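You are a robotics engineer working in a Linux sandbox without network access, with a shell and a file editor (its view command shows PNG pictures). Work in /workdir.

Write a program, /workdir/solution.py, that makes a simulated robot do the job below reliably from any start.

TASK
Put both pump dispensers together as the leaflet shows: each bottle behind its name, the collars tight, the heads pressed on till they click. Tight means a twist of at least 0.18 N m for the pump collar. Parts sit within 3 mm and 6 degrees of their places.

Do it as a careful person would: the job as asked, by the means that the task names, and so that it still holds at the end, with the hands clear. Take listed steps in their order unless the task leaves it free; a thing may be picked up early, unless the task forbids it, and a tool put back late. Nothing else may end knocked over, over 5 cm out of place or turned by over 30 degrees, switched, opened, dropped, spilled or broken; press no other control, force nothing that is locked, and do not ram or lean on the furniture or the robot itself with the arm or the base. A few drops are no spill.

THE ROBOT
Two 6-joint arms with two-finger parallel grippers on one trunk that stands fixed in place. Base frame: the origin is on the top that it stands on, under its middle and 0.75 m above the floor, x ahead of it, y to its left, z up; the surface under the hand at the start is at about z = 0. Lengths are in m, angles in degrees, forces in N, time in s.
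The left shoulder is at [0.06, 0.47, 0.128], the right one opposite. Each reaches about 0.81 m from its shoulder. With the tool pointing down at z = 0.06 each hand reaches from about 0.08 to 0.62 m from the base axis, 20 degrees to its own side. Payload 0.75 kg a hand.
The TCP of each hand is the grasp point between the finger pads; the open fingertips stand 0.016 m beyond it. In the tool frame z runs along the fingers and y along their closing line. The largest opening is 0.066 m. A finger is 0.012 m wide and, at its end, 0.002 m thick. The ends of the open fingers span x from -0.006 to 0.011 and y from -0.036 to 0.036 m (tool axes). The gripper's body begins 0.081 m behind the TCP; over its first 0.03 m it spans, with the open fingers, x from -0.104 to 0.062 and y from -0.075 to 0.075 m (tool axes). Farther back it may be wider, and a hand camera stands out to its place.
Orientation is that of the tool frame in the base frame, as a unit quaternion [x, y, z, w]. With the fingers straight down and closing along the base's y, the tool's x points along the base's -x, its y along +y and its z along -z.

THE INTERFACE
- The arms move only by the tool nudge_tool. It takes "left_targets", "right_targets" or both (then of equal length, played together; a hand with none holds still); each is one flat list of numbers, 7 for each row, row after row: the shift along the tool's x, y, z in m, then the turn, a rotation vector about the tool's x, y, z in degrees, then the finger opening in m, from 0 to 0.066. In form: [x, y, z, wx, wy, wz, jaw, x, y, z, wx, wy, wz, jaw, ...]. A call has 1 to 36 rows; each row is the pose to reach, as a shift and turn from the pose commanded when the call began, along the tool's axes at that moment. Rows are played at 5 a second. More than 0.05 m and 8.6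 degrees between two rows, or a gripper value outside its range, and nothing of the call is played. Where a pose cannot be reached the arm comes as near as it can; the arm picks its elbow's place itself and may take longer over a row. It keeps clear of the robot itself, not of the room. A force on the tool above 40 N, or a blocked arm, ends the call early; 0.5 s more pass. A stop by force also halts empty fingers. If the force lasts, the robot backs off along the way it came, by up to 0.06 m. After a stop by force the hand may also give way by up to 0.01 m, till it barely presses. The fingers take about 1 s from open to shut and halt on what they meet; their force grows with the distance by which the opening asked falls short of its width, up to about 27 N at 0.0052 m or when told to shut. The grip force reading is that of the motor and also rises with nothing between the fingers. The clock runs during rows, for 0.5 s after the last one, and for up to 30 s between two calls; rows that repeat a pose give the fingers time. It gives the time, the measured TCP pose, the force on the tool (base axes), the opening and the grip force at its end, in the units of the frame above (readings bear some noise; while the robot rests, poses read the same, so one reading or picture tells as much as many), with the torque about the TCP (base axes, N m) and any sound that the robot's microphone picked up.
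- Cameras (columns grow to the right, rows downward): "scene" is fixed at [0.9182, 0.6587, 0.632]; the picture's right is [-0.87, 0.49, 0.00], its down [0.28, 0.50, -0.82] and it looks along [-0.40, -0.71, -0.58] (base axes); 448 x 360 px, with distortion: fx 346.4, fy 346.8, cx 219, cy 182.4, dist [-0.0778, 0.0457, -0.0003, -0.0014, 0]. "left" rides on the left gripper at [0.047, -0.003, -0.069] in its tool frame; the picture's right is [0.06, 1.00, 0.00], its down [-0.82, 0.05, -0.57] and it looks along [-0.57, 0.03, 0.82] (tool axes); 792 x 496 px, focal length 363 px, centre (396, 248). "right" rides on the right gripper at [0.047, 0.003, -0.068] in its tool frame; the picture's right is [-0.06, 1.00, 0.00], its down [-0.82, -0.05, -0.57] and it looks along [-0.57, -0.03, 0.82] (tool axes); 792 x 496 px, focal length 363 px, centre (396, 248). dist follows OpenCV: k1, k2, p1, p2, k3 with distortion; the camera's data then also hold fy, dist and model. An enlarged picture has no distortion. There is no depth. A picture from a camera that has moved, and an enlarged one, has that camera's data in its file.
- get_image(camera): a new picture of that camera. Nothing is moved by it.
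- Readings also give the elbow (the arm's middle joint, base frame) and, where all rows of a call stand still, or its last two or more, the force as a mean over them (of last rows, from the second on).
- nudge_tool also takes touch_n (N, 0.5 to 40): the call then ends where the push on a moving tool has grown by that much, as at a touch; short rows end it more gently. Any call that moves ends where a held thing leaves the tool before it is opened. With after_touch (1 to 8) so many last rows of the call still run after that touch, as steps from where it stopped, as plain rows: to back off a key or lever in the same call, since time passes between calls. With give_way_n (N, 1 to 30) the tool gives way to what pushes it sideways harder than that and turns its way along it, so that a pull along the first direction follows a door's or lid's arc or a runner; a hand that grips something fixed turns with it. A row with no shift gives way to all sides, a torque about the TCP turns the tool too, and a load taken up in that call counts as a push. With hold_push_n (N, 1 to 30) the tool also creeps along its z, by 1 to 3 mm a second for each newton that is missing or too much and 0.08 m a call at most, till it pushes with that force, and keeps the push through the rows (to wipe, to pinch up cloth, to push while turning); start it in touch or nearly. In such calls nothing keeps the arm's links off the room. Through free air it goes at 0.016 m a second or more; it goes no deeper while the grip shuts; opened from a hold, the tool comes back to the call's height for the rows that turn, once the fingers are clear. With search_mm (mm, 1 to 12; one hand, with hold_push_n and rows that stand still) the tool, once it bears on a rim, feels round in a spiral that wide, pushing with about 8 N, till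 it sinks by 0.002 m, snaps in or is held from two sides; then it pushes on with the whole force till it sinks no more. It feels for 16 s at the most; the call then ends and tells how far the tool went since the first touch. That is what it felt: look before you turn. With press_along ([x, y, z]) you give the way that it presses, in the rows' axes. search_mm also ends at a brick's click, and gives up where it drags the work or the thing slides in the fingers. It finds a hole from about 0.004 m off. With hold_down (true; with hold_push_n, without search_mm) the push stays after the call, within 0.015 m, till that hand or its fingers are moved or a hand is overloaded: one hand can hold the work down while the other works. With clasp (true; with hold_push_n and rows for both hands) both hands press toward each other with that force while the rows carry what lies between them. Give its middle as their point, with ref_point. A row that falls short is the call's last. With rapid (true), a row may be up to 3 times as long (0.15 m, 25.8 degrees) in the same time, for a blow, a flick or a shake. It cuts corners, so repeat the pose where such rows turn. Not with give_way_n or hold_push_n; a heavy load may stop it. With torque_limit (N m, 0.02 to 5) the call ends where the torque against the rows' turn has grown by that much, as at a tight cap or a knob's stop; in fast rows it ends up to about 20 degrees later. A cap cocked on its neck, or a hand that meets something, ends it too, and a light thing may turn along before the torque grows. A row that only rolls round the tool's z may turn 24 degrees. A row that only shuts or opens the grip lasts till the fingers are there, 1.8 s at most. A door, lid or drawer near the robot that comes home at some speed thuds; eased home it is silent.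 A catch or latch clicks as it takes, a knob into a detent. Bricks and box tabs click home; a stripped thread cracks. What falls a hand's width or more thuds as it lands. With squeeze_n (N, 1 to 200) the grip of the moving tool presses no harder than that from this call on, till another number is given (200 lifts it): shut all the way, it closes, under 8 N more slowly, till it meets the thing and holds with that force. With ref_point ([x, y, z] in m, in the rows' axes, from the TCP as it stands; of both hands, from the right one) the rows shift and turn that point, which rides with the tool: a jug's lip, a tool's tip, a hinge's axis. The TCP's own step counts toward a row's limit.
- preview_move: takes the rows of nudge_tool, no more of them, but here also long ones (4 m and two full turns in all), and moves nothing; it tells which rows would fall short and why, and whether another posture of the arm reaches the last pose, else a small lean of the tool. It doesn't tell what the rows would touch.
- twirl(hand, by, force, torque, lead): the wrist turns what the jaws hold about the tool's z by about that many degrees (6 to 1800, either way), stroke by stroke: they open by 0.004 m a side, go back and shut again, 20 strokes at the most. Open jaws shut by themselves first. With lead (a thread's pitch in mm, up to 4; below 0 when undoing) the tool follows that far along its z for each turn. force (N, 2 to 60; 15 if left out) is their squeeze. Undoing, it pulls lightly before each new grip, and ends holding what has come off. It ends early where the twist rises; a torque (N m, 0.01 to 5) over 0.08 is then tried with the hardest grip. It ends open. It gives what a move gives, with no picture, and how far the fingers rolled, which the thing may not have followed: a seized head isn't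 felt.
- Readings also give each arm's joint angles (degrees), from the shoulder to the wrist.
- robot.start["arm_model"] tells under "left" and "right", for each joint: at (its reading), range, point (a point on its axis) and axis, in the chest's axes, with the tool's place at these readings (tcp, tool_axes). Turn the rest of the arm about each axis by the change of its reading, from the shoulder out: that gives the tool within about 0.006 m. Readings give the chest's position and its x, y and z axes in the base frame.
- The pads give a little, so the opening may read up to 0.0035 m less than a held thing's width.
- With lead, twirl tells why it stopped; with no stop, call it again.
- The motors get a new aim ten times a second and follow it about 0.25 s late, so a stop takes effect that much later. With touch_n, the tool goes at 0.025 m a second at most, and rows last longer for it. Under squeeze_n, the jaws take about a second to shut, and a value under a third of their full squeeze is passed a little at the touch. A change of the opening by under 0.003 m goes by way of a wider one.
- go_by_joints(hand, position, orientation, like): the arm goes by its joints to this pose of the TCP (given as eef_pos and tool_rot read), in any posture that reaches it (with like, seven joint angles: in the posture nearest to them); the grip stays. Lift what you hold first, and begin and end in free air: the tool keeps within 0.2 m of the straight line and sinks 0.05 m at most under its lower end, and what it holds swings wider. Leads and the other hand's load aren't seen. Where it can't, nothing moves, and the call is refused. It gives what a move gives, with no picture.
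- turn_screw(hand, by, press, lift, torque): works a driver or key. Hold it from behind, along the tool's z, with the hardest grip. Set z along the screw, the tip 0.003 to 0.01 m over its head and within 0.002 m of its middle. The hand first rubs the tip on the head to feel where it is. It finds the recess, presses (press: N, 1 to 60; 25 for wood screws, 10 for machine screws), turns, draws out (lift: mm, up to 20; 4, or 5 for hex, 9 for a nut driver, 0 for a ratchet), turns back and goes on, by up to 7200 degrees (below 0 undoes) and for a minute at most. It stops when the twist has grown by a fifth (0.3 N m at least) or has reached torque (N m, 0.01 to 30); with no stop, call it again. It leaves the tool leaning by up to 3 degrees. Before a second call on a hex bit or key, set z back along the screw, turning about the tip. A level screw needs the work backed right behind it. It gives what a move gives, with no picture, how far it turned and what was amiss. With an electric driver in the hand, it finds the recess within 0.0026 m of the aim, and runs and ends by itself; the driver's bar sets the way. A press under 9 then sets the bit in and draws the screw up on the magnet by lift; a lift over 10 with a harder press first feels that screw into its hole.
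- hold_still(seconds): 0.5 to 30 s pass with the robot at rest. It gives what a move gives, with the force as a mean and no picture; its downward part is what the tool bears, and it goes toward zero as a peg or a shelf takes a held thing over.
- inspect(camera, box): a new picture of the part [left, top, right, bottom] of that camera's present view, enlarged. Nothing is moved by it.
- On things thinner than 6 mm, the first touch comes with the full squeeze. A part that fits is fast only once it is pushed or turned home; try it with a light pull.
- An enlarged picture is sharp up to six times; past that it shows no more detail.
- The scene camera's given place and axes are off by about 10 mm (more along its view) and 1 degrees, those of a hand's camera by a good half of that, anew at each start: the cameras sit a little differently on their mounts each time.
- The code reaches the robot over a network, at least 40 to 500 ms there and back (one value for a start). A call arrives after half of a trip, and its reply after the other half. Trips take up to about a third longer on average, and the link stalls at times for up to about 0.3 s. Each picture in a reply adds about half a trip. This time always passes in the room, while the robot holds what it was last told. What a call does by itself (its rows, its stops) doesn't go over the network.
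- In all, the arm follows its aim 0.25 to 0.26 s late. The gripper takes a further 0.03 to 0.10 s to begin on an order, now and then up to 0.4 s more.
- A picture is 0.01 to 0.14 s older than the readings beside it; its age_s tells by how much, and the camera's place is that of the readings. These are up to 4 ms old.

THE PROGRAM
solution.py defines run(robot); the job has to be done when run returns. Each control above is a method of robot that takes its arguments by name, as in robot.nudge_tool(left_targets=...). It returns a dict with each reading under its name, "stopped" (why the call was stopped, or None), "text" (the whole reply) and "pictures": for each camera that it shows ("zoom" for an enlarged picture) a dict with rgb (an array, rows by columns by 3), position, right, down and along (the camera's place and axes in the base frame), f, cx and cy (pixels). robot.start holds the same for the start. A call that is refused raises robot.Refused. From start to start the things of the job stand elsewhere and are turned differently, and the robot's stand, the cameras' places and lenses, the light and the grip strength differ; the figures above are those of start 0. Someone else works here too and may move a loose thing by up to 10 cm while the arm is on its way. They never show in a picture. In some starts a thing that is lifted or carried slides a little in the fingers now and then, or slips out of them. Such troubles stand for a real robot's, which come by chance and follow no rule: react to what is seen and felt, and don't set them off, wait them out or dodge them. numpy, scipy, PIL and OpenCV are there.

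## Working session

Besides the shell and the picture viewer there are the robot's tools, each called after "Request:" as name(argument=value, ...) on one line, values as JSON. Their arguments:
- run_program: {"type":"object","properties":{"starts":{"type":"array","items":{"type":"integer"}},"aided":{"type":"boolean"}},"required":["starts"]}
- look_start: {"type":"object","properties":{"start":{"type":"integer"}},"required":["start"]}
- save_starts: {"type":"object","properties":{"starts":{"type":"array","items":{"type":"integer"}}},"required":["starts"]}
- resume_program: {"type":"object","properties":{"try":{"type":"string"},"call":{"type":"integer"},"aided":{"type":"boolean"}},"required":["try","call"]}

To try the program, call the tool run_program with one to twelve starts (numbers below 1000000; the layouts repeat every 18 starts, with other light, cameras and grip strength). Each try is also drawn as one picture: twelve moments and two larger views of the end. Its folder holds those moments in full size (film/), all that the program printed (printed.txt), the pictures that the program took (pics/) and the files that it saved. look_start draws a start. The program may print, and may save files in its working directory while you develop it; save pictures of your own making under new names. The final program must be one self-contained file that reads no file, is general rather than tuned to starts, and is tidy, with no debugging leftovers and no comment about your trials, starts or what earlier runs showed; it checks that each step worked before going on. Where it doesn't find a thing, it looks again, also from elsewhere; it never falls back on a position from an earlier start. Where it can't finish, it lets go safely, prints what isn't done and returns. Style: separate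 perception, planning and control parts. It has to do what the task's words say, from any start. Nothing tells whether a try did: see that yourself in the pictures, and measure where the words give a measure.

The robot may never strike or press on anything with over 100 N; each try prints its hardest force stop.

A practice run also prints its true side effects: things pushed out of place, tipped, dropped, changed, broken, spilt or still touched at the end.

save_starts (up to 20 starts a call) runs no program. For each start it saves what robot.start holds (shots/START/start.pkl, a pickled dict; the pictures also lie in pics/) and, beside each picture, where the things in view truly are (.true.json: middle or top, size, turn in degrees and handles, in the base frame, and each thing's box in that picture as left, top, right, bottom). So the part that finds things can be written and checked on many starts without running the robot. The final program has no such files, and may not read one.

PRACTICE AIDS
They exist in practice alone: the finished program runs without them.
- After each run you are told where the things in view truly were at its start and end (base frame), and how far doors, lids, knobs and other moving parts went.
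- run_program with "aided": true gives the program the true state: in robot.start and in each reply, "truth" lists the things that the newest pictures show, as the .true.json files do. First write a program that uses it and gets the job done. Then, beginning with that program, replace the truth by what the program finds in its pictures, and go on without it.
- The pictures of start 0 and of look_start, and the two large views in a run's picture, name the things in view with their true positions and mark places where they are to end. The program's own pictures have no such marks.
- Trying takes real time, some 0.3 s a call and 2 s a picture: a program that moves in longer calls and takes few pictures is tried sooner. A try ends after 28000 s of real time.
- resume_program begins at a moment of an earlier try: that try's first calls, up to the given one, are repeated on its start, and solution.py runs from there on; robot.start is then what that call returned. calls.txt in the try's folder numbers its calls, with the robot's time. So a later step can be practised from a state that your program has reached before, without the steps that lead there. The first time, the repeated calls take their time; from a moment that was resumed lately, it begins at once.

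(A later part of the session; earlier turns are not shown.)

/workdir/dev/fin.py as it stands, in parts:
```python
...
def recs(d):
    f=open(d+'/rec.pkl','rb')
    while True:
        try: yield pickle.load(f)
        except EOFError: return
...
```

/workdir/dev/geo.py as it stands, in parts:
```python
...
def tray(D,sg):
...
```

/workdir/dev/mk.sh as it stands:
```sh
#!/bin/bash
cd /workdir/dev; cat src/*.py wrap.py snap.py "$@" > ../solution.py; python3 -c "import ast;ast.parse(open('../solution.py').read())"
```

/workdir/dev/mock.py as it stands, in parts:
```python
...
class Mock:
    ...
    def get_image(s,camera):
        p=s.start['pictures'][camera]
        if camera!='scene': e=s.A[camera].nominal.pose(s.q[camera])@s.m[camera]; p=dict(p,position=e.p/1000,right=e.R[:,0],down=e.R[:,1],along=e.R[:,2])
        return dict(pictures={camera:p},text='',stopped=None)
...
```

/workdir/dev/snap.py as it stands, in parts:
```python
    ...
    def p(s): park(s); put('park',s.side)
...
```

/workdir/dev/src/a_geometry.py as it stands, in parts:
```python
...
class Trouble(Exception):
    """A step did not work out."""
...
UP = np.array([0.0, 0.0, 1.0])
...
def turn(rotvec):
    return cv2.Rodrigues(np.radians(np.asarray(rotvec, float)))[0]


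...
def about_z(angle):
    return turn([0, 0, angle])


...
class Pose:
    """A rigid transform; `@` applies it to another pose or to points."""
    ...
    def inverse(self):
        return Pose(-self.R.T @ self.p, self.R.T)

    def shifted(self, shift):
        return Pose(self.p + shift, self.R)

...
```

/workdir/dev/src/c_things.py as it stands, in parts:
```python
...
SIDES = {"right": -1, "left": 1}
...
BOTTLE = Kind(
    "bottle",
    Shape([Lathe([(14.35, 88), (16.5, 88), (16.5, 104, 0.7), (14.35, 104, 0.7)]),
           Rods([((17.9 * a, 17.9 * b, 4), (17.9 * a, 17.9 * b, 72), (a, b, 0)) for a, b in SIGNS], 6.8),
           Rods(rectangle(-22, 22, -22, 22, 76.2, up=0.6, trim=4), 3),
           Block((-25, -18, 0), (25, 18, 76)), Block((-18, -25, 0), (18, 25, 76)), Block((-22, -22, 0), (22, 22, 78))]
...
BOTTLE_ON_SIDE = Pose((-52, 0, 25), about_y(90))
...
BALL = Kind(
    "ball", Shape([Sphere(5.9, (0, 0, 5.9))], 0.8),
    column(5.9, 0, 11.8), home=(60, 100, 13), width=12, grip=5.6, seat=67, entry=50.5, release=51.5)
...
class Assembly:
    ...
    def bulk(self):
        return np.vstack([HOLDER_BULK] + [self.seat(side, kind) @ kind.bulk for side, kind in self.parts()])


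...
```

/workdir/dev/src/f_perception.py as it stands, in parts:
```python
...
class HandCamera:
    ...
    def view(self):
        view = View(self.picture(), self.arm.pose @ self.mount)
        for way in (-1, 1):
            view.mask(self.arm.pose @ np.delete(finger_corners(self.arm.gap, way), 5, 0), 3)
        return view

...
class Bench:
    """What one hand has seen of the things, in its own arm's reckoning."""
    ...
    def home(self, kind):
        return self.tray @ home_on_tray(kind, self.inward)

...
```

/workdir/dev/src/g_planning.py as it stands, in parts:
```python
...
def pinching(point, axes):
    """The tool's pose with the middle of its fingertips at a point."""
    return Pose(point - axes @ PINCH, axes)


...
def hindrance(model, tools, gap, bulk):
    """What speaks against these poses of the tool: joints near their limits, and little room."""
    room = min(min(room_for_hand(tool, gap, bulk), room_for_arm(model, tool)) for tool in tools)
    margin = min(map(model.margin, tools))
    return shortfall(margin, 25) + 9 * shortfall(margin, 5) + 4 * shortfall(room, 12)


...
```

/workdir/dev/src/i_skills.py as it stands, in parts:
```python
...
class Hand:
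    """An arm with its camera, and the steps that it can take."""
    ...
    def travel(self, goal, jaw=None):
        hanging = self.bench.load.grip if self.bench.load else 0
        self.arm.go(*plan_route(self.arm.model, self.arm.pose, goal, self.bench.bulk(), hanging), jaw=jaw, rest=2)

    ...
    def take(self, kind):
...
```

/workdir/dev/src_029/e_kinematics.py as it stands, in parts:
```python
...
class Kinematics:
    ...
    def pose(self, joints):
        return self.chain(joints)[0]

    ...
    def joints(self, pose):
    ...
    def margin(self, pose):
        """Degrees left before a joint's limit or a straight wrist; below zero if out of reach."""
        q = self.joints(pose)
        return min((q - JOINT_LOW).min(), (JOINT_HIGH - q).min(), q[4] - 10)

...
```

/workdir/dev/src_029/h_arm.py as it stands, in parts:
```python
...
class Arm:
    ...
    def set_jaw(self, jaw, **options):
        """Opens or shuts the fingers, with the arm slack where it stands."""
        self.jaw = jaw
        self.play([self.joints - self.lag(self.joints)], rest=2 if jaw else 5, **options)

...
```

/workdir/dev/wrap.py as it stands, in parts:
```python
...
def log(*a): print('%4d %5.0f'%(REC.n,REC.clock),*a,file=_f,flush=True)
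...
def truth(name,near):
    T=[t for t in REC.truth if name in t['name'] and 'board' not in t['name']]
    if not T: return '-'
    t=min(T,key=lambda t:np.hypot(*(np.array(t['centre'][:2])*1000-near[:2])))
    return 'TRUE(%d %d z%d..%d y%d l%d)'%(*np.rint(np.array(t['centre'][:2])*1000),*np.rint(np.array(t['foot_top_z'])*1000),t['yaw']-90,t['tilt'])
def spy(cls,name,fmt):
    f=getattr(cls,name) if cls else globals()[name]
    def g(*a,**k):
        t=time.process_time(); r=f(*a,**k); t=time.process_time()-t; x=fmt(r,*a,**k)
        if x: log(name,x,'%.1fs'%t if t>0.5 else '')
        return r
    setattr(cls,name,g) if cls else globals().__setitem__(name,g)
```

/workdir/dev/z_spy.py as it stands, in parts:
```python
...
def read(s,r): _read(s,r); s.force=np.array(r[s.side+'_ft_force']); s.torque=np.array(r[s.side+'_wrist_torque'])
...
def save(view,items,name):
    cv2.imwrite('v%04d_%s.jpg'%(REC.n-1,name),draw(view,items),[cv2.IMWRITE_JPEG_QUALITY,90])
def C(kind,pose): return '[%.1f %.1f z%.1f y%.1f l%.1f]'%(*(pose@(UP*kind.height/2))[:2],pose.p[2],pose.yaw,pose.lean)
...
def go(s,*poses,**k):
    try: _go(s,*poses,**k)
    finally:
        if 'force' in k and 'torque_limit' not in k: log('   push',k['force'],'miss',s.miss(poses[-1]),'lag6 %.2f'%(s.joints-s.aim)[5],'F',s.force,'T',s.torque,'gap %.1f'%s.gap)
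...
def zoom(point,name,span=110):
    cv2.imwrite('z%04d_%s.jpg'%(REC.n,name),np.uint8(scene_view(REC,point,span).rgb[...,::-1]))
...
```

```bash
cd /workdir/dev; cat > z_lie.py <<'E'

_add0=Hand.add; DROPPED=set()
def add(s,kind):
    if kind is BALL: raise SystemExit
    if kind is BOTTLE and s.side not in DROPPED:
        rng=np.random.default_rng(int(abs(REC.start[s.side+'_eef_pos'][0])*1e5)+int(abs(s.camera.mount.p[0])*1e3))
        s.take(kind); DROPPED.add(s.side); b=s.bench; m=s.arm.model; w=SIDES[s.side]
        (u,v),a=[((0,20),-90),((0,150),-90),((0,190),0),((0,190),180),((0,195),90),((0,20),180),((-10,30),90),((0,170),-45),((0,170),-135),((0,30),135)][rng.integers(10)]
        place=b.tray@(u,v*s.inward,22); lean=40*(about_z(w*a)@(0,1,0))
        tool=max((Pose(place,turn(lean)@about_z(t))@b.held.inverse() for t in range(-90,91,15)),key=lambda t:-hindrance(m,[t],66,b.bulk())+m.margin(t)/10)
        s.travel(Pose(tool.p+UP*20,s.arm.pose.R)); s.arm.go(tool,speed=15); s.arm.set_jaw(66); s.arm.go(tool.shifted(-40*tool.R[:,2]+UP*30),rest=5)
        log('DROPPED',s.side,u,v,a); raise Trouble('dropped')
    _add0(s,kind)
Hand.add=add
spy(None,'plan_lying_grip',lambda r,m,k,p,pl,b,g:'%s tilt %.0f hindrance %.0f %s'%(m.side,180-Pose(R=r).lean,hindrance(m,[pinching(p@(UP*97),r)],g,b),m.joints(pinching(p@(UP*97),r))))
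_rel=Hand.release
def rel(s):
    if s.bench.load is BOTTLE and s.bench.held.lying:
        v=s.camera.view(); p=s.arm.pose@s.bench.held; save(v,[(BOTTLE.shape,p)],'stand'); log('STAND',C(BOTTLE,p),truth('bottle',p.p),s.arm.joints,s.arm.force); zoom(p.p+UP*80,'stand',220)
    _rel(s)
Hand.release=rel
spy(Hand,'stand_up',lambda r,s,k:REC.get_image(camera='scene') and 'UP '+truth('bottle',s.bench.home(k).p))
E
cat > /tmp/zm.py <<'E'

_sp=Bench.search_part
def sp(s,kind,around): s.loose[kind]=Pose((433,150*SIDES[s.side],0),about_z(90))@BOTTLE_ON_SIDE; return True
Bench.search_part=sp
E
./mk.sh z_spy.py z_lie.py /tmp/zm.py; X=600 python3 mock.py 0 | cut -c1-200; grep -n "STAND\|UP\|TROUBLE\|lying" /tmp/mock/log.txt | cut -c1-200;  ./mk.sh z_spy.py z_lie.py
```

```text
~^^^^^^^^^^^^
  File "/workdir/solution.py", line 2207, in add
    if kind is BALL: raise SystemExit
                     ^^^^^^^^^^^^^^^^
SystemExit

  File "/workdir/solution.py", line 2021, in assemble
    self.insist(hand, hand.add, kind)
    ~~~~~~~~~~~^^^^^^^^^^^^^^^^^^^^^^
  File "/workdir/solution.py", line 2004, in insist
    step(*arguments)
    ~~~~^^^^^^^^^^^^
  File "/workdir/solution.py", line 2207, in add
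    if kind is BALL: raise SystemExit
                     ^^^^^^^^^^^^^^^^
SystemExit

 230   300 cpu 6.581261241

14:  74    93 TROUBLE the right arm does not reach that far
27: 101   131 TROUBLE dropped
28: 109   143 plan_lying_grip left tilt 36 hindrance 0 [-22.22  21.87 106.28 -47.48  47.58  99.55] 
32: 121   166 STAND [440.0 330.0 z9.0 y-90.0 l0.0] - [  5.18  15.19 110.11 -57.23  73.64 -57.93] [ 0.3  0.5 -0.2]
33: 125   173 stand_up UP - 
```

```bash
cd /workdir/dev; python3 - <<'E'
s=open('z_lie.py').read()
a=s.index("        (u,v),a=["); b=s.index("        s.travel(Pose(tool.p")
body=''.join('    '+l+'\n' for l in s[a:b].splitlines())
s=s[:a]+"        while True:\n"+body+"            if m.margin(tool)>8 and hindrance(m,[tool,tool.shifted(-40*tool.R[:,2]+UP*30)],66,b.bulk())<50: break\n"+s[b:]
open('z_lie.py','w').write(s)
E
./mk.sh z_spy.py z_lie.py /tmp/zm.py; X=600 python3 mock.py 0 >/dev/null; grep -n "STAND\|UP\|TROUBLE\|lying\|DROP" /tmp/mock/log.txt | cut -c1-200;  ./mk.sh z_spy.py z_lie.py
```

```text
14:  77    98 DROPPED right 0 20 -90
15:  77    98 TROUBLE dropped
16:  85   108 plan_lying_grip right tilt 0 hindrance 41 [ 44.61  39.31  67.06   0.    73.63 -45.39] 
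20:  96   127 STAND [439.9 -330.0 z9.0 y60.0 l0.0] - [  -9.28   21.04  136.57  109.08   82.18 -158.89] [-0.3  0.2 -0.4]
21: 100   134 stand_up UP - 
35: 134   178 DROPPED left 0 195 90
36: 134   178 TROUBLE dropped
37: 142   189 plan_lying_grip left tilt 36 hindrance 0 [-22.22  21.87 106.28 -47.48  47.58  99.55] 
41: 154   212 STAND [440.0 330.0 z9.0 y-90.0 l0.0] - [  5.18  15.19 110.11 -57.23  73.64 -57.93] [ 0.3  0.5 -0.2]
42: 158   219 stand_up UP - 
```

Request:
run_program(starts=[0,1,3,4,5,6,7,139], aided=true)

```text
start 0: the program ran to its end; ended at 544 s after 249 calls; force stops 0; side effects: none; picture: runs/032_start0/film.png
truly, at the start (base frame, m): dispenser holder middle [0.451, 0.005, 0.019], turned 75.0 degrees; soap bottle middle [0.45, -0.352, 0.06], turned 92.0 degrees; neck seal middle [0.437, -0.252, 0.013], turned -88.0 degrees; pump barrel middle [0.535, -0.349, 0.062], turned -88.0 degrees; valve ball middle [0.507, -0.25, 0.027], turned -88.0 degrees; pump spring middle [0.582, -0.247, 0.021], turned -88.0 degrees; pump piston middle [0.605, -0.347, 0.03], turned -88.0 degrees; hand rub bottle middle [0.415, 0.294, 0.06], turned 96.0 degrees; neck seal middle [0.416, 0.194, 0.013], turned -84.0 degrees; pump barrel middle [0.499, 0.304, 0.062], turned -84.0 degrees; valve ball middle [0.485, 0.202, 0.027], turned -84.0 degrees; pump spring middle [0.56, 0.21, 0.021], turned -84.0 degrees; pump piston middle [0.569, 0.312, 0.03], turned -84.0 degrees; pump collar middle [0.664, -0.245, 0.022], turned -88.0 degrees; pump head middle [0.679, -0.344, 0.019], turned 92.0 degrees; pump collar middle [0.641, 0.219, 0.022], turned -84.0 degrees
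truly, at the end (base frame, m): dispenser holder middle [0.448, -0.003, 0.019], turned 90.0 degrees; soap bottle middle [0.447, -0.049, 0.064], turned 179.0 degrees; neck seal middle [0.437, -0.252, 0.013], turned -88.0 degrees; pump barrel middle [0.535, -0.349, 0.062], turned -88.0 degrees; valve ball middle [0.507, -0.25, 0.027], turned -88.0 degrees; pump spring middle [0.582, -0.247, 0.021], turned -88.0 degrees; pump piston middle [0.605, -0.347, 0.03], turned -88.0 degrees; hand rub bottle middle [0.405, 0.102, 0.057], turned 65.0 degrees; neck seal middle [0.426, 0.198, 0.013], turned -124.0 degrees; pump barrel middle [0.499, 0.304, 0.062], turned -84.0 degrees; pump spring middle [0.56, 0.21, 0.021], turned -84.0 degrees; pump piston middle [0.569, 0.312, 0.03], turned -84.0 degrees; pump collar middle [0.664, -0.245, 0.022], turned -88.0 degrees; pump head middle [0.679, -0.344, 0.019], turned 92.0 degrees; pump collar middle [0.641, 0.219, 0.022], turned -84.0 degrees; pump head middle [0.642, 0.32, 0.019], turned 96.0 degrees
Gave up: the bottle is not to be seen.
Not done: fitting the right seal, fitting the right barrel, fitting the right ball, fitting the right spring, fitting the right piston, fitting the right collar, fitting the right head, tightening the right collar, setting the right head straight, fitting the left bottle, fitting the left seal, fitting the left barrel, fitting the left ball, fitting the left spring, fitting the left piston, fitting the left collar, fitting the left head, tightening the left collar, setting the left head straight.

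start 1: the program ran to its end; ended at 500 s after 230 calls; force stops 0; side effects: none; picture: runs/032_start1/film.png
truly, at the start (base frame, m): dispenser holder middle [0.43, 0.028, 0.019], turned 115.0 degrees; soap bottle middle [0.435, -0.316, 0.06], turned 86.0 degrees; neck seal middle [0.432, -0.216, 0.013], turned -94.0 degrees; pump barrel middle [0.52, -0.322, 0.062], turned -94.0 degrees; pump spring middle [0.577, -0.226, 0.021], turned -94.0 degrees; pump piston middle [0.59, -0.327, 0.03], turned -94.0 degrees; hand rub bottle middle [0.447, 0.366, 0.06], turned 92.0 degrees; neck seal middle [0.44, 0.266, 0.013], turned -88.0 degrees; pump barrel middle [0.532, 0.369, 0.062], turned -88.0 degrees; pump piston middle [0.602, 0.371, 0.03], turned -88.0 degrees; pump collar middle [0.659, -0.232, 0.022], turned -94.0 degrees; pump head middle [0.663, -0.332, 0.019], turned 86.0 degrees; pump collar middle [0.667, 0.273, 0.022], turned -88.0 degrees; pump head middle [0.676, 0.373, 0.019], turned 92.0 degrees; dispenser leaflet middle [0.189, -0.069, 0.133], turned 83.0 degrees; checked towel middle [0.346, 0.5, 0.023], its own corners [[0.341, 0.494, 0.001], [0.275, 0.428, 0.006], [0.381, 0.494, 0.03], [0.477, 0.477, 0.001]], 20% lying open
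truly, at the end (base frame, m): dispenser holder middle [0.436, 0.013, 0.019], turned 92.0 degrees; soap bottle middle [0.474, -0.283, 0.061], turned 122.0 degrees; neck seal middle [0.43, -0.217, 0.013], turned -78.0 degrees; pump barrel middle [0.52, -0.322, 0.062], turned -94.0 degrees; valve ball middle [0.502, -0.221, 0.027], turned -94.0 degrees; pump spring middle [0.577, -0.226, 0.021], turned -94.0 degrees; pump piston middle [0.59, -0.327, 0.03], turned -94.0 degrees; hand rub bottle middle [0.447, 0.366, 0.06], turned 92.0 degrees; neck seal middle [0.44, 0.266, 0.013], turned -88.0 degrees; pump barrel middle [0.532, 0.369, 0.062], turned -88.0 degrees; pump piston middle [0.602, 0.371, 0.03], turned -88.0 degrees; pump collar middle [0.659, -0.232, 0.022], turned -94.0 degrees; pump head middle [0.663, -0.332, 0.019], turned 86.0 degrees; pump collar middle [0.667, 0.273, 0.022], turned -88.0 degrees; pump head middle [0.676, 0.373, 0.019], turned 92.0 degrees; soap pump board middle [0.544, -0.274, 0.042], turned 86.0 degrees
Gave up: the bottle is not to be seen.
Not done: fitting the right bottle, fitting the right seal, fitting the right barrel, fitting the right ball, fitting the right spring, fitting the right piston, fitting the right collar, fitting the right head, tightening the right collar, setting the right head straight, fitting the left bottle, fitting the left seal, fitting the left barrel, fitting the left ball, fitting the left spring, fitting the left piston, fitting the left collar, fitting the left head, tightening the left collar, setting the left head straight.

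start 3: the program ran to its end; ended at 620 s after 350 calls; force stops 0; side effects: none; picture: runs/032_start3/film.png
truly, at the start (base frame, m): dispenser holder middle [0.619, -0.003, 0.019], turned 108.0 degrees; soap bottle middle [0.447, -0.327, 0.06], turned 88.0 degrees; neck seal middle [0.441, -0.227, 0.013], turned -92.0 degrees; pump barrel middle [0.532, -0.33, 0.062], turned -92.0 degrees; valve ball middle [0.511, -0.229, 0.027], turned -92.0 degrees; pump spring middle [0.586, -0.232, 0.021], turned -92.0 degrees; pump piston middle [0.602, -0.333, 0.03], turned -92.0 degrees; hand rub bottle middle [0.447, 0.368, 0.06], turned 89.0 degrees; neck seal middle [0.436, 0.268, 0.013], turned -91.0 degrees; pump barrel middle [0.532, 0.367, 0.062], turned -91.0 degrees; valve ball middle [0.506, 0.267, 0.027], turned -91.0 degrees; pump spring middle [0.581, 0.266, 0.021], turned -91.0 degrees; pump piston middle [0.602, 0.366, 0.03], turned -91.0 degrees; pump collar middle [0.668, -0.235, 0.022], turned -92.0 degrees; pump head middle [0.676, -0.336, 0.019], turned 88.0 degrees; pump collar middle [0.663, 0.265, 0.022], turned -91.0 degrees
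truly, at the end (base frame, m): dispenser holder middle [0.432, -0.012, 0.019], turned 89.0 degrees; soap bottle middle [0.431, -0.059, 0.064], turned 179.0 degrees; neck seal middle [0.43, -0.059, 0.115], turned -88.0 degrees; pump barrel middle [0.429, -0.059, 0.076], turned -61.0 degrees; valve ball middle [0.511, -0.23, 0.027], turned -92.0 degrees; pump spring middle [0.586, -0.232, 0.021], turned -92.0 degrees; pump piston middle [0.602, -0.333, 0.03], turned -92.0 degrees; hand rub bottle middle [0.434, 0.033, 0.064], turned -1.0 degrees; neck seal middle [0.434, 0.033, 0.115], turned -120.0 degrees; pump barrel middle [0.434, 0.033, 0.076], turned -130.0 degrees; pump spring middle [0.581, 0.266, 0.021], turned -91.0 degrees; pump piston middle [0.602, 0.366, 0.03], turned -91.0 degrees; pump collar middle [0.668, -0.235, 0.022], turned -92.0 degrees; pump head middle [0.676, -0.336, 0.019], turned 88.0 degrees; pump collar middle [0.663, 0.265, 0.022], turned -91.0 degrees; pump head middle [0.676, 0.365, 0.019], turned 89.0 degrees
)
    ~~~~^^^^^^^^^^^^
  File "solution.py", line 2207, in add
    if kind is BALL: raise SystemExit
                     ^^^^^^^^^^^^^^^^
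SystemExit

start 4: the program ran to its end; ended at 386 s after 207 calls; force stops 0; side effects: none; picture: runs/032_start4/film.png
truly, at the start (base frame, m): dispenser holder middle [0.532, 0.038, 0.019], turned 88.0 degrees; soap bottle middle [0.439, -0.333, 0.06], turned 92.0 degrees; neck seal middle [0.426, -0.234, 0.013], turned -88.0 degrees; pump barrel middle [0.524, -0.331, 0.062], turned -88.0 degrees; valve ball middle [0.496, -0.232, 0.027], turned -88.0 degrees; pump spring middle [0.571, -0.229, 0.021], turned -88.0 degrees; pump piston middle [0.594, -0.328, 0.03], turned -88.0 degrees; hand rub bottle middle [0.422, 0.336, 0.06], turned 89.0 degrees; neck seal middle [0.409, 0.236, 0.013], turned -91.0 degrees; pump barrel middle [0.507, 0.333, 0.062], turned -91.0 degrees; valve ball middle [0.479, 0.234, 0.027], turned -91.0 degrees; pump spring middle [0.554, 0.232, 0.021], turned -91.0 degrees; pump piston middle [0.577, 0.332, 0.03], turned -91.0 degrees; pump collar middle [0.653, -0.227, 0.022], turned -88.0 degrees; pump head middle [0.668, -0.326, 0.019], turned 92.0 degrees; pump collar middle [0.636, 0.23, 0.022], turned -91.0 degrees
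truly, at the end (base frame, m): dispenser holder middle [0.52, 0.034, 0.019], turned 88.0 degrees; soap bottle middle [0.438, -0.152, 0.056], turned -172.0 degrees; neck seal middle [0.426, -0.234, 0.013], turned -88.0 degrees; pump barrel middle [0.524, -0.331, 0.062], turned -88.0 degrees; valve ball middle [0.496, -0.232, 0.027], turned -88.0 degrees; pump spring middle [0.571, -0.229, 0.021], turned -88.0 degrees; pump piston middle [0.594, -0.328, 0.03], turned -88.0 degrees; hand rub bottle middle [0.422, 0.336, 0.06], turned 89.0 degrees; neck seal middle [0.409, 0.236, 0.013], turned -91.0 degrees; pump barrel middle [0.507, 0.333, 0.062], turned -91.0 degrees; pump spring middle [0.554, 0.232, 0.021], turned -91.0 degrees; pump piston middle [0.577, 0.332, 0.03], turned -91.0 degrees; pump collar middle [0.653, -0.227, 0.022], turned -88.0 degrees; pump head middle [0.668, -0.326, 0.019], turned 92.0 degrees; pump collar middle [0.636, 0.23, 0.022], turned -91.0 degrees; pump head middle [0.651, 0.33, 0.019], turned 89.0 degrees
Gave up: the bottle does not stay where it was seen.
Not done: fitting the right bottle, fitting the right seal, fitting the right barrel, fitting the right ball, fitting the right spring, fitting the right piston, fitting the right collar, fitting the right head, tightening the right collar, setting the right head straight, fitting the left bottle, fitting the left seal, fitting the left barrel, fitting the left ball, fitting the left spring, fitting the left piston, fitting the left collar, fitting the left head, tightening the left collar, setting the left head straight.

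start 5: the program ran to its end; ended at 436 s after 239 calls; force stops 0; side effects: none; picture: runs/032_start5/film.png
truly, at the start (base frame, m): dispenser holder middle [0.445, -0.021, 0.019], turned 128.0 degrees; soap bottle middle [0.446, -0.34, 0.06], turned 91.0 degrees; neck seal middle [0.433, -0.24, 0.013], turned -89.0 degrees; pump barrel middle [0.531, -0.338, 0.062], turned -89.0 degrees; valve ball middle [0.503, -0.238, 0.027], turned -89.0 degrees; pump spring middle [0.578, -0.237, 0.021], turned -89.0 degrees; pump piston middle [0.6, -0.336, 0.03], turned -89.0 degrees; hand rub bottle middle [0.432, 0.285, 0.06], turned 105.0 degrees; neck seal middle [0.449, 0.186, 0.013], turned -75.0 degrees; pump barrel middle [0.514, 0.308, 0.062], turned -75.0 degrees; pump spring middle [0.589, 0.224, 0.021], turned -75.0 degrees; pump piston middle [0.582, 0.326, 0.03], turned -75.0 degrees; pump collar middle [0.66, -0.235, 0.022], turned -89.0 degrees; pump head middle [0.674, -0.334, 0.019], turned 91.0 degrees; pump collar middle [0.668, 0.246, 0.022], turned -75.0 degrees; pump head middle [0.653, 0.345, 0.019], turned 105.0 degrees
truly, at the end (base frame, m): dispenser holder middle [0.456, -0.012, 0.019], turned 115.0 degrees; soap bottle middle [0.476, -0.054, 0.064], turned 26.0 degrees; neck seal middle [0.433, -0.24, 0.013], turned -89.0 degrees; pump barrel middle [0.531, -0.338, 0.062], turned -89.0 degrees; valve ball middle [0.503, -0.238, 0.027], turned -89.0 degrees; pump spring middle [0.578, -0.237, 0.021], turned -89.0 degrees; pump piston middle [0.6, -0.336, 0.03], turned -89.0 degrees; hand rub bottle middle [0.465, 0.146, 0.064], turned 59.0 degrees; neck seal middle [0.449, 0.191, 0.013], turned -98.0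 degrees; pump barrel middle [0.514, 0.308, 0.062], turned -75.0 degrees; valve ball middle [0.516, 0.205, 0.027], turned -75.0 degrees; pump spring middle [0.589, 0.224, 0.021], turned -75.0 degrees; pump piston middle [0.582, 0.326, 0.03], turned -75.0 degrees; pump collar middle [0.66, -0.235, 0.022], turned -89.0 degrees; pump head middle [0.674, -0.334, 0.019], turned 91.0 degrees; pump collar middle [0.668, 0.246, 0.022], turned -75.0 degrees
Gave up: the bottle does not stay where it was seen.
Not done: fitting the right seal, fitting the right barrel, fitting the right ball, fitting the right spring, fitting the right piston, fitting the right collar, fitting the right head, tightening the right collar, setting the right head straight, fitting the left bottle, fitting the left seal, fitting the left barrel, fitting the left ball, fitting the left spring, fitting the left piston, fitting the left collar, fitting the left head, tightening the left collar, setting the left head straight.

start 6: the program ran to its end; ended at 480 s after 275 calls; force stops 0; side effects: none; picture: runs/032_start6/film.png
truly, at the start (base frame, m): dispenser holder middle [0.432, 0.022, 0.019], turned 120.0 degrees; soap bottle middle [0.455, -0.352, 0.06], turned 91.0 degrees; neck seal middle [0.444, -0.252, 0.013], turned -89.0 degrees; pump barrel middle [0.54, -0.351, 0.062], turned -89.0 degrees; valve ball middle [0.514, -0.251, 0.027], turned -89.0 degrees; pump spring middle [0.589, -0.25, 0.021], turned -89.0 degrees; pump piston middle [0.61, -0.35, 0.03], turned -89.0 degrees; hand rub bottle middle [0.442, 0.326, 0.06], turned 89.0 degrees; neck seal middle [0.431, 0.226, 0.013], turned -91.0 degrees; pump barrel middle [0.527, 0.325, 0.062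], turned -91.0 degrees; valve ball middle [0.501, 0.225, 0.027], turned -91.0 degrees; pump spring middle [0.576, 0.224, 0.021], turned -91.0 degrees; pump piston middle [0.597, 0.324, 0.03], turned -91.0 degrees; pump collar middle [0.671, -0.249, 0.022], turned -89.0 degrees; pump head middle [0.684, -0.349, 0.019], turned 91.0 degrees; pump collar middle [0.658, 0.223, 0.022], turned -91.0 degrees
truly, at the end (base frame, m): dispenser holder middle [0.45, 0.003, 0.019], turned 108.0 degrees; soap bottle middle [0.463, -0.041, 0.064], turned -163.0 degrees; neck seal middle [0.444, -0.252, 0.013], turned -89.0 degrees; pump barrel middle [0.54, -0.351, 0.062], turned -89.0 degrees; valve ball middle [0.514, -0.251, 0.027], turned -89.0 degrees; pump spring middle [0.589, -0.25, 0.021], turned -89.0 degrees; pump piston middle [0.61, -0.35, 0.03], turned -89.0 degrees; hand rub bottle middle [0.42, 0.187, 0.065], turned 20.0 degrees; neck seal middle [0.438, 0.229, 0.013], turned -128.0 degrees; pump barrel middle [0.527, 0.325, 0.062], turned -91.0 degrees; pump spring middle [0.576, 0.224, 0.021], turned -91.0 degrees; pump piston middle [0.597, 0.324, 0.03], turned -91.0 degrees; pump collar middle [0.671, -0.249, 0.022], turned -89.0 degrees; pump head middle [0.684, -0.349, 0.019], turned 91.0 degrees; pump collar middle [0.658, 0.223, 0.022], turned -91.0 degrees; pump head middle [0.671, 0.323, 0.019], turned 89.0 degrees
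Gave up: the bottle does not stay where it was seen.
Not done: fitting the right seal, fitting the right barrel, fitting the right ball, fitting the right spring, fitting the right piston, fitting the right collar, fitting the right head, tightening the right collar, setting the right head straight, fitting the left bottle, fitting the left seal, fitting the left barrel, fitting the left ball, fitting the left spring, fitting the left piston, fitting the left collar, fitting the left head, tightening the left collar, setting the left head straight.

start 7: the program ran to its end; ended at 499 s after 254 calls; force stops 0; side effects: none; picture: runs/032_start7/film.png
truly, at the start (base frame, m): dispenser holder middle [0.493, 0.004, 0.019], turned 77.0 degrees; soap bottle middle [0.442, -0.321, 0.06], turned 89.0 degrees; neck seal middle [0.433, -0.221, 0.013], turned -91.0 degrees; pump barrel middle [0.527, -0.322, 0.062], turned -91.0 degrees; valve ball middle [0.503, -0.222, 0.027], turned -91.0 degrees; pump spring middle [0.578, -0.223, 0.021], turned -91.0 degrees; pump piston middle [0.597, -0.323, 0.03], turned -91.0 degrees; hand rub bottle middle [0.465, 0.375, 0.06], turned 90.0 degrees; neck seal middle [0.456, 0.275, 0.013], turned -90.0 degrees; pump barrel middle [0.55, 0.375, 0.062], turned -90.0 degrees; pump spring middle [0.601, 0.276, 0.021], turned -90.0 degrees; pump piston middle [0.62, 0.376, 0.03], turned -90.0 degrees; pump collar middle [0.66, -0.224, 0.022], turned -91.0 degrees; pump head middle [0.67, -0.324, 0.019], turned 89.0 degrees; pump collar middle [0.683, 0.276, 0.022], turned -90.0 degrees; pump head middle [0.694, 0.376, 0.019], turned 90.0 degrees
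truly, at the end (base frame, m): dispenser holder middle [0.475, 0.0, 0.019], turned 88.0 degrees; soap bottle middle [0.474, -0.046, 0.064], turned -2.0 degrees; neck seal middle [0.433, -0.221, 0.013], turned -91.0 degrees; pump barrel middle [0.527, -0.322, 0.062], turned -91.0 degrees; valve ball middle [0.503, -0.222, 0.027], turned -91.0 degrees; pump spring middle [0.578, -0.223, 0.021], turned -91.0 degrees; pump piston middle [0.597, -0.323, 0.03], turned -91.0 degrees; hand rub bottle middle [0.455, 0.237, 0.066], turned 23.0 degrees; pump barrel middle [0.55, 0.375, 0.062], turned -90.0 degrees; pump piston middle [0.62, 0.376, 0.03], turned -90.0 degrees; pump collar middle [0.66, -0.224, 0.022], turned -91.0 degrees; pump head middle [0.67, -0.324, 0.019], turned 89.0 degrees; pump collar middle [0.683, 0.276, 0.022], turned -90.0 degrees; pump head middle [0.694, 0.376, 0.019], turned 90.0 degrees; soap pump board middle [0.547, -0.272, 0.042], turned 89.0 degrees; hand rub pump board middle [0.57, 0.325, 0.042], turned 90.0 degrees
Gave up: the bottle does not stay where it was seen.
Not done: fitting the right seal, fitting the right barrel, fitting the right ball, fitting the right spring, fitting the right piston, fitting the right collar, fitting the right head, tightening the right collar, setting the right head straight, fitting the left bottle, fitting the left seal, fitting the left barrel, fitting the left ball, fitting the left spring, fitting the left piston, fitting the left collar, fitting the left head, tightening the left collar, setting the left head straight.

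start 139: the program ran to its end; ended at 511 s after 277 calls; force stops 0; side effects: none; picture: runs/032_start139/film.png
truly, at the start (base frame, m): dispenser holder middle [0.593, -0.055, 0.019], turned 106.0 degrees; soap bottle middle [0.452, -0.353, 0.06], turned 92.0 degrees; neck seal middle [0.439, -0.253, 0.013], turned -88.0 degrees; pump barrel middle [0.537, -0.351, 0.062], turned -88.0 degrees; valve ball middle [0.509, -0.251, 0.027], turned -88.0 degrees; pump spring middle [0.584, -0.249, 0.021], turned -88.0 degrees; pump piston middle [0.607, -0.349, 0.03], turned -88.0 degrees; hand rub bottle middle [0.411, 0.328, 0.06], turned 92.0 degrees; neck seal middle [0.404, 0.228, 0.013], turned -88.0 degrees; pump barrel middle [0.496, 0.331, 0.062], turned -88.0 degrees; valve ball middle [0.474, 0.23, 0.027], turned -88.0 degrees; pump spring middle [0.549, 0.233, 0.021], turned -88.0 degrees; pump piston middle [0.566, 0.333, 0.03], turned -88.0 degrees; pump collar middle [0.666, -0.247, 0.022], turned -88.0 degrees; pump head middle [0.68, -0.347, 0.019], turned 92.0 degrees; pump collar middle [0.631, 0.236, 0.022], turned -88.0 degrees
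truly, at the end (base frame, m): dispenser holder middle [0.567, -0.047, 0.019], turned 97.0 degrees; soap bottle middle [0.572, -0.092, 0.064], turned 96.0 degrees; neck seal middle [0.443, -0.249, 0.013], turned -120.0 degrees; pump barrel middle [0.537, -0.351, 0.062], turned -88.0 degrees; valve ball middle [0.509, -0.251, 0.027], turned -88.0 degrees; pump spring middle [0.584, -0.249, 0.021], turned -88.0 degrees; pump piston middle [0.607, -0.349, 0.03], turned -88.0 degrees; hand rub bottle middle [0.45, 0.114, 0.025], turned 38.0 degrees; neck seal middle [0.416, 0.232, 0.013], turned -109.0 degrees; pump barrel middle [0.496, 0.331, 0.062], turned -88.0 degrees; pump spring middle [0.549, 0.233, 0.021], turned -88.0 degrees; pump piston middle [0.566, 0.333, 0.03], turned -88.0 degrees; pump collar middle [0.666, -0.247, 0.022], turned -88.0 degrees; pump head middle [0.68, -0.347, 0.019], turned 92.0 degrees; pump collar middle [0.631, 0.236, 0.022], turned -88.0 degrees; pump head middle [0.639, 0.336, 0.019], turned 92.0 degrees
Gave up: the bottle does not stay where it was seen.
Not done: fitting the right seal, fitting the right barrel, fitting the right ball, fitting the right spring, fitting the right piston, fitting the right collar, fitting the right head, tightening the right collar, setting the right head straight, fitting the left bottle, fitting the left seal, fitting the left barrel, fitting the left ball, fitting the left spring, fitting the left piston, fitting the left collar, fitting the left head, tightening the left collar, setting the left head straight.
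```

```bash
cd /workdir/runs; for s in 0 1 3 4 5 6 7 139; do echo == $s; grep -A7 "DROPPED" 032_start$s/log.txt | grep -v "TROUBLE dropped\|^--\|settle" | cut -c1-150; grep "STAND\|UP " 032_start$s/log.txt | cut -c1-170; done
```

```text
== 0
  90   156 DROPPED right 0 30 135
  95   164 locate search_part bottle [411.4 -361.8 z9.3 y45.1 l0.5] sc 0.53 n 253 TRUE(415 -364 z8..112 y43 l0) 1.5s
  95   164 locate search_part bottle [401.2 -377.5 z35.4 y24.7 l91.8] sc 0.25 n 202 TRUE(415 -364 z8..112 y43 l0) 1.8s
  97   170 locate see_part bottle [412.3 -361.3 z6.4 y42.5 l0.7] sc 0.57 n 286 TRUE(415 -364 z8..112 y43 l0) 
  99   172 locate see_part bottle [412.9 -361.5 z7.9 y40.7 l0.5] sc 0.57 n 286 TRUE(415 -364 z8..112 y43 l0) 
  99   172 plan_grip right bottle tilt 22 swerve 0 
 101   175 locate see_part bottle [413.5 -362.1 z8.3 y42.2 l0.3] sc 0.70 n 244 TRUE(415 -364 z8..112 y43 l0) 
 137   228 DROPPED left 0 195 90
 142   237 locate search_part bottle [409.5 134.6 z9.5 y-9.2 l1.1] sc 0.16 n 191 TRUE(405 102 z6..108 y-25 l56) 1.6s
 142   237 locate search_part bottle [450.7 132.5 z39.5 y-12.1 l94.6] sc 0.29 n 206 TRUE(405 102 z6..108 y-25 l56) 2.0s
 144   244 locate search_part bottle [403.8 106.9 z9.4 y-14.1 l0.9] sc 0.23 n 208 TRUE(405 102 z6..108 y-25 l56) 1.6s
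 144   244 locate search_part bottle [522.8 125.8 z27.5 y-173.8 l103.2] sc 0.29 n 325 TRUE(405 102 z6..108 y-25 l56) 2.0s
 146   253 locate search_part bottle [428.2 133.0 z12.7 y-65.8 l1.2] sc 0.29 n 214 TRUE(405 102 z6..108 y-25 l56) 1.3s
 146   253 locate search_part bottle [281.2 146.3 z41.1 y101.1 l91.3] sc 0.41 n 339 TRUE(405 102 z6..108 y-25 l56) 1.7s
== 1
  76   123 DROPPED right 0 20 -90
  81   130 locate search_part bottle [474.8 -286.7 z3.4 y25.2 l1.5] sc 0.23 n 318 TRUE(474 -283 z8..114 y32 l49) 1.9s
  81   130 locate search_part bottle [458.2 -255.7 z42.2 y139.8 l91.2] sc 0.27 n 245 TRUE(474 -283 z8..114 y32 l49) 2.0s
  83   137 locate search_part bottle [416.8 -232.1 z0.2 y33.3 l1.5] sc 0.26 n 285 TRUE(474 -283 z8..114 y32 l49) 1.8s
  83   137 locate search_part bottle [485.0 -277.8 z35.2 y119.4 l95.7] sc 0.46 n 172 TRUE(474 -283 z8..114 y32 l49) 1.9s
  85   144 locate see_part bottle [476.9 -275.0 z35.1 y122.8 l96.1] sc 0.32 n 179 TRUE(474 -283 z8..114 y32 l49) 
  87   148 locate search_part bottle [474.0 -290.4 z11.4 y31.6 l0.3] sc 0.24 n 288 TRUE(474 -283 z8..114 y32 l49) 1.5s
== 3
  80   148 DROPPED right -10 30 90
  85   158 locate search_part bottle [425.2 -390.4 z3.1 y-135.2 l2.2] sc 0.20 n 284 TRUE(437 -367 z8..58 y-89 l90) 2.2s
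  85   158 locate search_part bottle [446.1 -366.3 z34.4 y-89.9 l90.8] sc 0.85 n 226 TRUE(437 -367 z8..58 y-89 l90) 2.4s
  87   166 locate see_part bottle [447.1 -366.3 z33.8 y-89.8 l90.6] sc 0.87 n 179 TRUE(437 -367 z8..58 y-89 l90) 
  89   169 locate see_part bottle [447.2 -366.4 z33.5 y-89.8 l90.5] sc 0.87 n 179 TRUE(437 -367 z8..58 y-89 l90) 
  89   169 plan_lying_grip right tilt 24 hindrance 0 [  -2.38   16.24  108.49   24.92   62.53 -108.71] 
  91   174 locate see_part bottle [447.2 -366.6 z34.4 y-89.9 l90.6] sc 0.78 n 334 TRUE(437 -367 z8..58 y-89 l90) 
 151   282 DROPPED left 0 170 -135
 156   292 locate search_part bottle [446.2 177.1 z5.2 y-99.7 l1.5] sc 0.36 n 324 TRUE(447 187 z0..112 y-97 l13) 1.7s
 156   292 locate search_part bottle [463.4 153.5 z52.9 y83.9 l95.8] sc 0.36 n 353 TRUE(447 187 z0..112 y-97 l13) 2.1s
 158   299 locate see_part bottle [449.3 176.9 z-1.7 y-93.2 l1.2] sc 0.43 n 249 TRUE(447 187 z0..112 y-97 l13) 
 160   302 locate see_part bottle [447.5 178.2 z-2.2 y-93.9 l2.1] sc 0.46 n 204 TRUE(447 187 z0..112 y-97 l13) 
 160   302 plan_grip left bottle tilt 22 swerve -0 
 162   306 locate see_part bottle [453.6 177.1 z-2.0 y-96.5 l4.9] sc 0.37 n 212 TRUE(447 187 z0..112 y-97 l13) 
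 105   201 STAND [458.7 -325.4 z9.8 y71.9 l0.1] TRUE(447 -324 z8..113 y72 l1) [ -5.93  14.2  121.67  77.49  68.63  48.81] [ 2.8 -0.4  0.8]
 109   210 stand_up UP TRUE(447 -324 z8..112 y72 l0) 
== 4
  87   142 DROPPED right 0 170 -135
  92   151 locate search_part bottle [446.7 -146.1 z3.4 y101.2 l2.4] sc 0.37 n 289 TRUE(438 -152 z0..112 y-262 l12) 1.2s
  92   151 locate search_part bottle [297.2 -61.0 z22.9 y82.1 l91.0] sc 0.26 n 227 TRUE(438 -152 z0..112 y-262 l12) 1.7s
  94   156 locate see_part bottle [448.6 -142.2 z0.8 y93.2 l0.3] sc 0.30 n 310 TRUE(438 -152 z0..112 y-262 l12) 
  96   159 locate search_part bottle [445.0 -139.3 z1.4 y103.4 l0.7] sc 0.34 n 288 TRUE(438 -152 z0..112 y-262 l12) 1.4s
  96   159 locate search_part bottle [569.4 -144.0 z33.5 y4.7 l89.4] sc 0.43 n 183 TRUE(438 -152 z0..112 y-262 l12) 1.9s
  98   166 locate see_part bottle [562.4 -146.6 z33.5 y3.1 l89.4] sc 0.32 n 196 TRUE(438 -152 z0..112 y-262 l12) 
== 5
  81   139 DROPPED right -10 30 90
  86   148 locate search_part bottle [446.7 -360.6 z6.5 y-93.8 l0.9] sc 0.79 n 318 TRUE(452 -362 z8..112 y-93 l0) 1.3s
  86   148 locate search_part bottle [468.5 -362.4 z50.5 y176.7 l100.6] sc 0.53 n 279 TRUE(452 -362 z8..112 y-93 l0) 1.8s
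  88   154 locate see_part bottle [446.6 -360.4 z7.8 y-92.7 l0.4] sc 0.69 n 285 TRUE(452 -362 z8..112 y-93 l0) 
  90   156 locate see_part bottle [446.8 -361.0 z7.9 y-93.1 l0.5] sc 0.66 n 285 TRUE(452 -362 z8..112 y-93 l0) 
  90   156 plan_grip right bottle tilt 22 swerve 15 
  92   160 locate see_part bottle [446.8 -361.0 z8.6 y-93.1 l0.9] sc 0.71 n 210 TRUE(452 -362 z8..112 y-93 l0) 
 127   212 DROPPED left 0 195 90
 132   221 locate search_part bottle [470.7 141.2 z12.2 y-33.6 l2.8] sc 0.40 n 325 TRUE(465 146 z6..123 y-31 l13) 1.4s
 132   221 locate search_part bottle [475.1 130.3 z43.9 y-34.7 l92.9] sc 0.29 n 215 TRUE(465 146 z6..123 y-31 l13) 1.5s
 134   226 locate see_part bottle [468.7 145.5 z8.5 y-32.4 l1.1] sc 0.35 n 325 TRUE(465 146 z6..123 y-31 l13) 
 136   228 locate see_part bottle [469.0 144.9 z7.9 y-32.8 l2.1] sc 0.38 n 327 TRUE(465 146 z6..123 y-31 l13) 
 136   228 plan_grip left bottle tilt 22 swerve 30 
 138   232 locate see_part bottle [474.6 139.5 z6.5 y-33.8 l3.0] sc 0.29 n 202 TRUE(465 146 z6..123 y-31 l13) 
== 6
  78   121 DROPPED right -10 30 90
  83   130 locate search_part bottle [402.8 -424.0 z-2.0 y-39.4 l0.8] sc 0.15 n 244 TRUE(444 -397 z8..58 y-90 l90) 1.5s
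  83   130 locate search_part bottle [446.8 -398.6 z31.3 y-90.4 l90.3] sc 0.68 n 272 TRUE(444 -397 z8..58 y-90 l90) 2.2s
  85   136 locate see_part bottle [446.3 -397.8 z31.8 y-89.7 l89.6] sc 0.77 n 179 TRUE(444 -397 z8..58 y-90 l90) 
  87   138 locate see_part bottle [446.5 -398.0 z31.7 y-89.9 l89.5] sc 0.78 n 179 TRUE(444 -397 z8..58 y-90 l90) 
  87   138 plan_lying_grip right tilt 12 hindrance 0 [ -2.4   14.74 107.84  15.29  59.29 -98.37] 
  89   142 locate see_part bottle [447.0 -398.1 z32.9 y-89.9 l90.0] sc 0.60 n 325 TRUE(444 -397 z8..58 y-90 l90) 
 144   228 DROPPED left 0 195 90
 149   236 locate search_part bottle [428.7 182.0 z14.1 y-73.2 l2.2] sc 0.39 n 248 TRUE(420 187 z7..123 y-70 l13) 1.3s
 149   236 locate search_part bottle [441.1 158.0 z42.8 y107.4 l92.2] sc 0.34 n 260 TRUE(420 187 z7..123 y-70 l13) 1.7s
 151   241 locate see_part bottle [429.1 181.1 z8.1 y-70.3 l1.6] sc 0.34 n 243 TRUE(420 187 z7..123 y-70 l13) 
 153   244 locate search_part bottle [431.8 176.6 z-0.7 y-12.7 l0.9] sc 0.28 n 257 TRUE(420 187 z7..123 y-70 l13) 1.3s
 153   244 locate search_part bottle [461.9 203.4 z25.9 y-163.8 l89.2] sc 0.30 n 240 TRUE(420 187 z7..123 y-70 l13) 1.7s
 155   252 locate search_part bottle [428.3 186.4 z14.1 y-67.4 l2.5] sc 0.42 n 269 TRUE(420 187 z7..123 y-70 l13) 1.5s
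 106   169 STAND [457.9 -351.8 z10.2 y45.4 l0.6] TRUE(454 -353 z8..112 y45 l0) [ -7.75  10.88 141.95 121.07  64.42  24.84] [-1.4  0.6  1.8]
 110   178 stand_up UP TRUE(454 -353 z8..112 y45 l0) 
== 7
  79   141 DROPPED right 0 170 -135
  84   150 locate search_part bottle [350.1 -184.7 z1.6 y79.8 l0.5] sc 0.26 n 154 TRUE(347 -162 z0..50 y75 l90) 1.3s
  84   150 locate search_part bottle [347.0 -163.5 z24.3 y-106.0 l88.4] sc 0.79 n 134 TRUE(347 -162 z0..50 y75 l90) 2.2s
  86   157 locate see_part bottle [347.8 -163.0 z23.3 y-106.4 l90.1] sc 0.66 n 240 TRUE(347 -162 z0..50 y75 l90) 
  88   159 locate see_part bottle [347.7 -162.9 z23.5 y-106.6 l90.3] sc 0.65 n 240 TRUE(347 -162 z0..50 y75 l90) 
  88   159 plan_lying_grip right tilt 12 hindrance 254 [ 40.89   9.69 117.68   8.37  43.48 -40.89] 
  90   163 locate see_part bottle [348.4 -162.9 z24.7 y-106.2 l90.4] sc 0.74 n 325 TRUE(347 -162 z0..50 y75 l90) 
 146   259 DROPPED left 0 195 90
 151   268 locate search_part bottle [448.9 224.6 z16.6 y-63.7 l1.2] sc 0.34 n 247 TRUE(455 237 z8..123 y-67 l22) 1.8s
 151   268 locate search_part bottle [472.8 211.4 z31.8 y105.9 l92.9] sc 0.37 n 279 TRUE(455 237 z8..123 y-67 l22) 2.1s
 153   275 locate see_part bottle [466.5 211.5 z32.0 y106.2 l92.4] sc 0.26 n 198 TRUE(455 237 z8..123 y-67 l22) 
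 155   279 locate search_part bottle [447.7 219.6 z13.8 y-104.2 l0.3] sc 0.34 n 218 TRUE(455 237 z8..123 y-67 l22) 1.7s
 155   279 locate search_part bottle [467.1 223.4 z33.7 y135.5 l91.1] sc 0.26 n 242 TRUE(455 237 z8..123 y-67 l22) 2.1s
 157   288 locate search_part bottle [451.5 225.0 z13.2 y-65.9 l2.8] sc 0.40 n 307 TRUE(455 237 z8..123 y-67 l22) 1.4s
 106   192 STAND [443.0 -320.5 z10.7 y58.4 l0.5] TRUE(440 -321 z8..112 y-121 l0) [ -5.97  13.51 136.42 104.27  68.2   29.4 ] [-0.9  0.4  6. ]
 110   200 stand_up UP TRUE(440 -321 z8..112 y-121 l0) 
== 139
  78   128 DROPPED right 0 20 -90
  83   136 locate search_part bottle [426.6 -441.8 z2.8 y28.5 l0.7] sc 0.14 n 327 TRUE(439 -267 z8..79 y-10 l78) 1.8s
  83   136 locate search_part bottle [429.2 -432.1 z26.8 y3.0 l86.9] sc 0.24 n 279 TRUE(439 -267 z8..79 y-10 l78) 2.1s
  85   143 locate search_part bottle [423.3 -246.9 z12.2 y-3.8 l1.3] sc 0.29 n 241 TRUE(439 -267 z8..79 y-10 l78) 1.4s
  85   143 locate search_part bottle [446.1 -266.0 z32.6 y73.9 l81.7] sc 0.46 n 142 TRUE(439 -267 z8..79 y-10 l78) 1.9s
  87   150 locate see_part bottle [446.5 -265.8 z34.3 y74.4 l81.0] sc 0.47 n 151 TRUE(439 -267 z8..79 y-10 l78) 
  89   152 locate see_part bottle [446.5 -267.3 z35.5 y78.4 l79.7] sc 0.62 n 170 TRUE(439 -267 z8..79 y-10 l78) 
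 160   276 DROPPED left 0 195 90
 165   285 locate search_part bottle [425.4 146.7 z13.9 y-49.4 l2.7] sc 0.27 n 282 TRUE(433 117 z0..80 y-67 l72) 1.5s
 165   285 locate search_part bottle [435.9 116.0 z43.0 y110.6 l97.4] sc 0.45 n 286 TRUE(433 117 z0..80 y-67 l72) 1.9s
 167   291 locate see_part bottle [434.9 117.3 z45.4 y108.6 l97.3] sc 0.44 n 198 TRUE(433 117 z0..80 y-67 l72) 
 169   293 locate see_part bottle [435.1 117.4 z46.3 y107.9 l97.6] sc 0.45 n 198 TRUE(433 117 z0..80 y-67 l72) 
 169   293 plan_lying_grip left tilt 24 hindrance 0 [-34.79  18.24 104.98 -22.91  37.78  45.  ] 
 171   297 locate see_part bottle [432.8 118.2 z47.0 y110.6 l98.0] sc 0.27 n 325 TRUE(433 117 z0..80 y-67 l72) 
 117   208 STAND [459.7 -352.1 z9.7 y46.2 l0.8] TRUE(451 -352 z8..112 y-44 l0) [ -5.82   3.63 138.94 109.28  50.19  44.22] [ 0.9 -0.1  0.2]
 121   218 stand_up UP TRUE(451 -353 z8..112 y-44 l0) 
```

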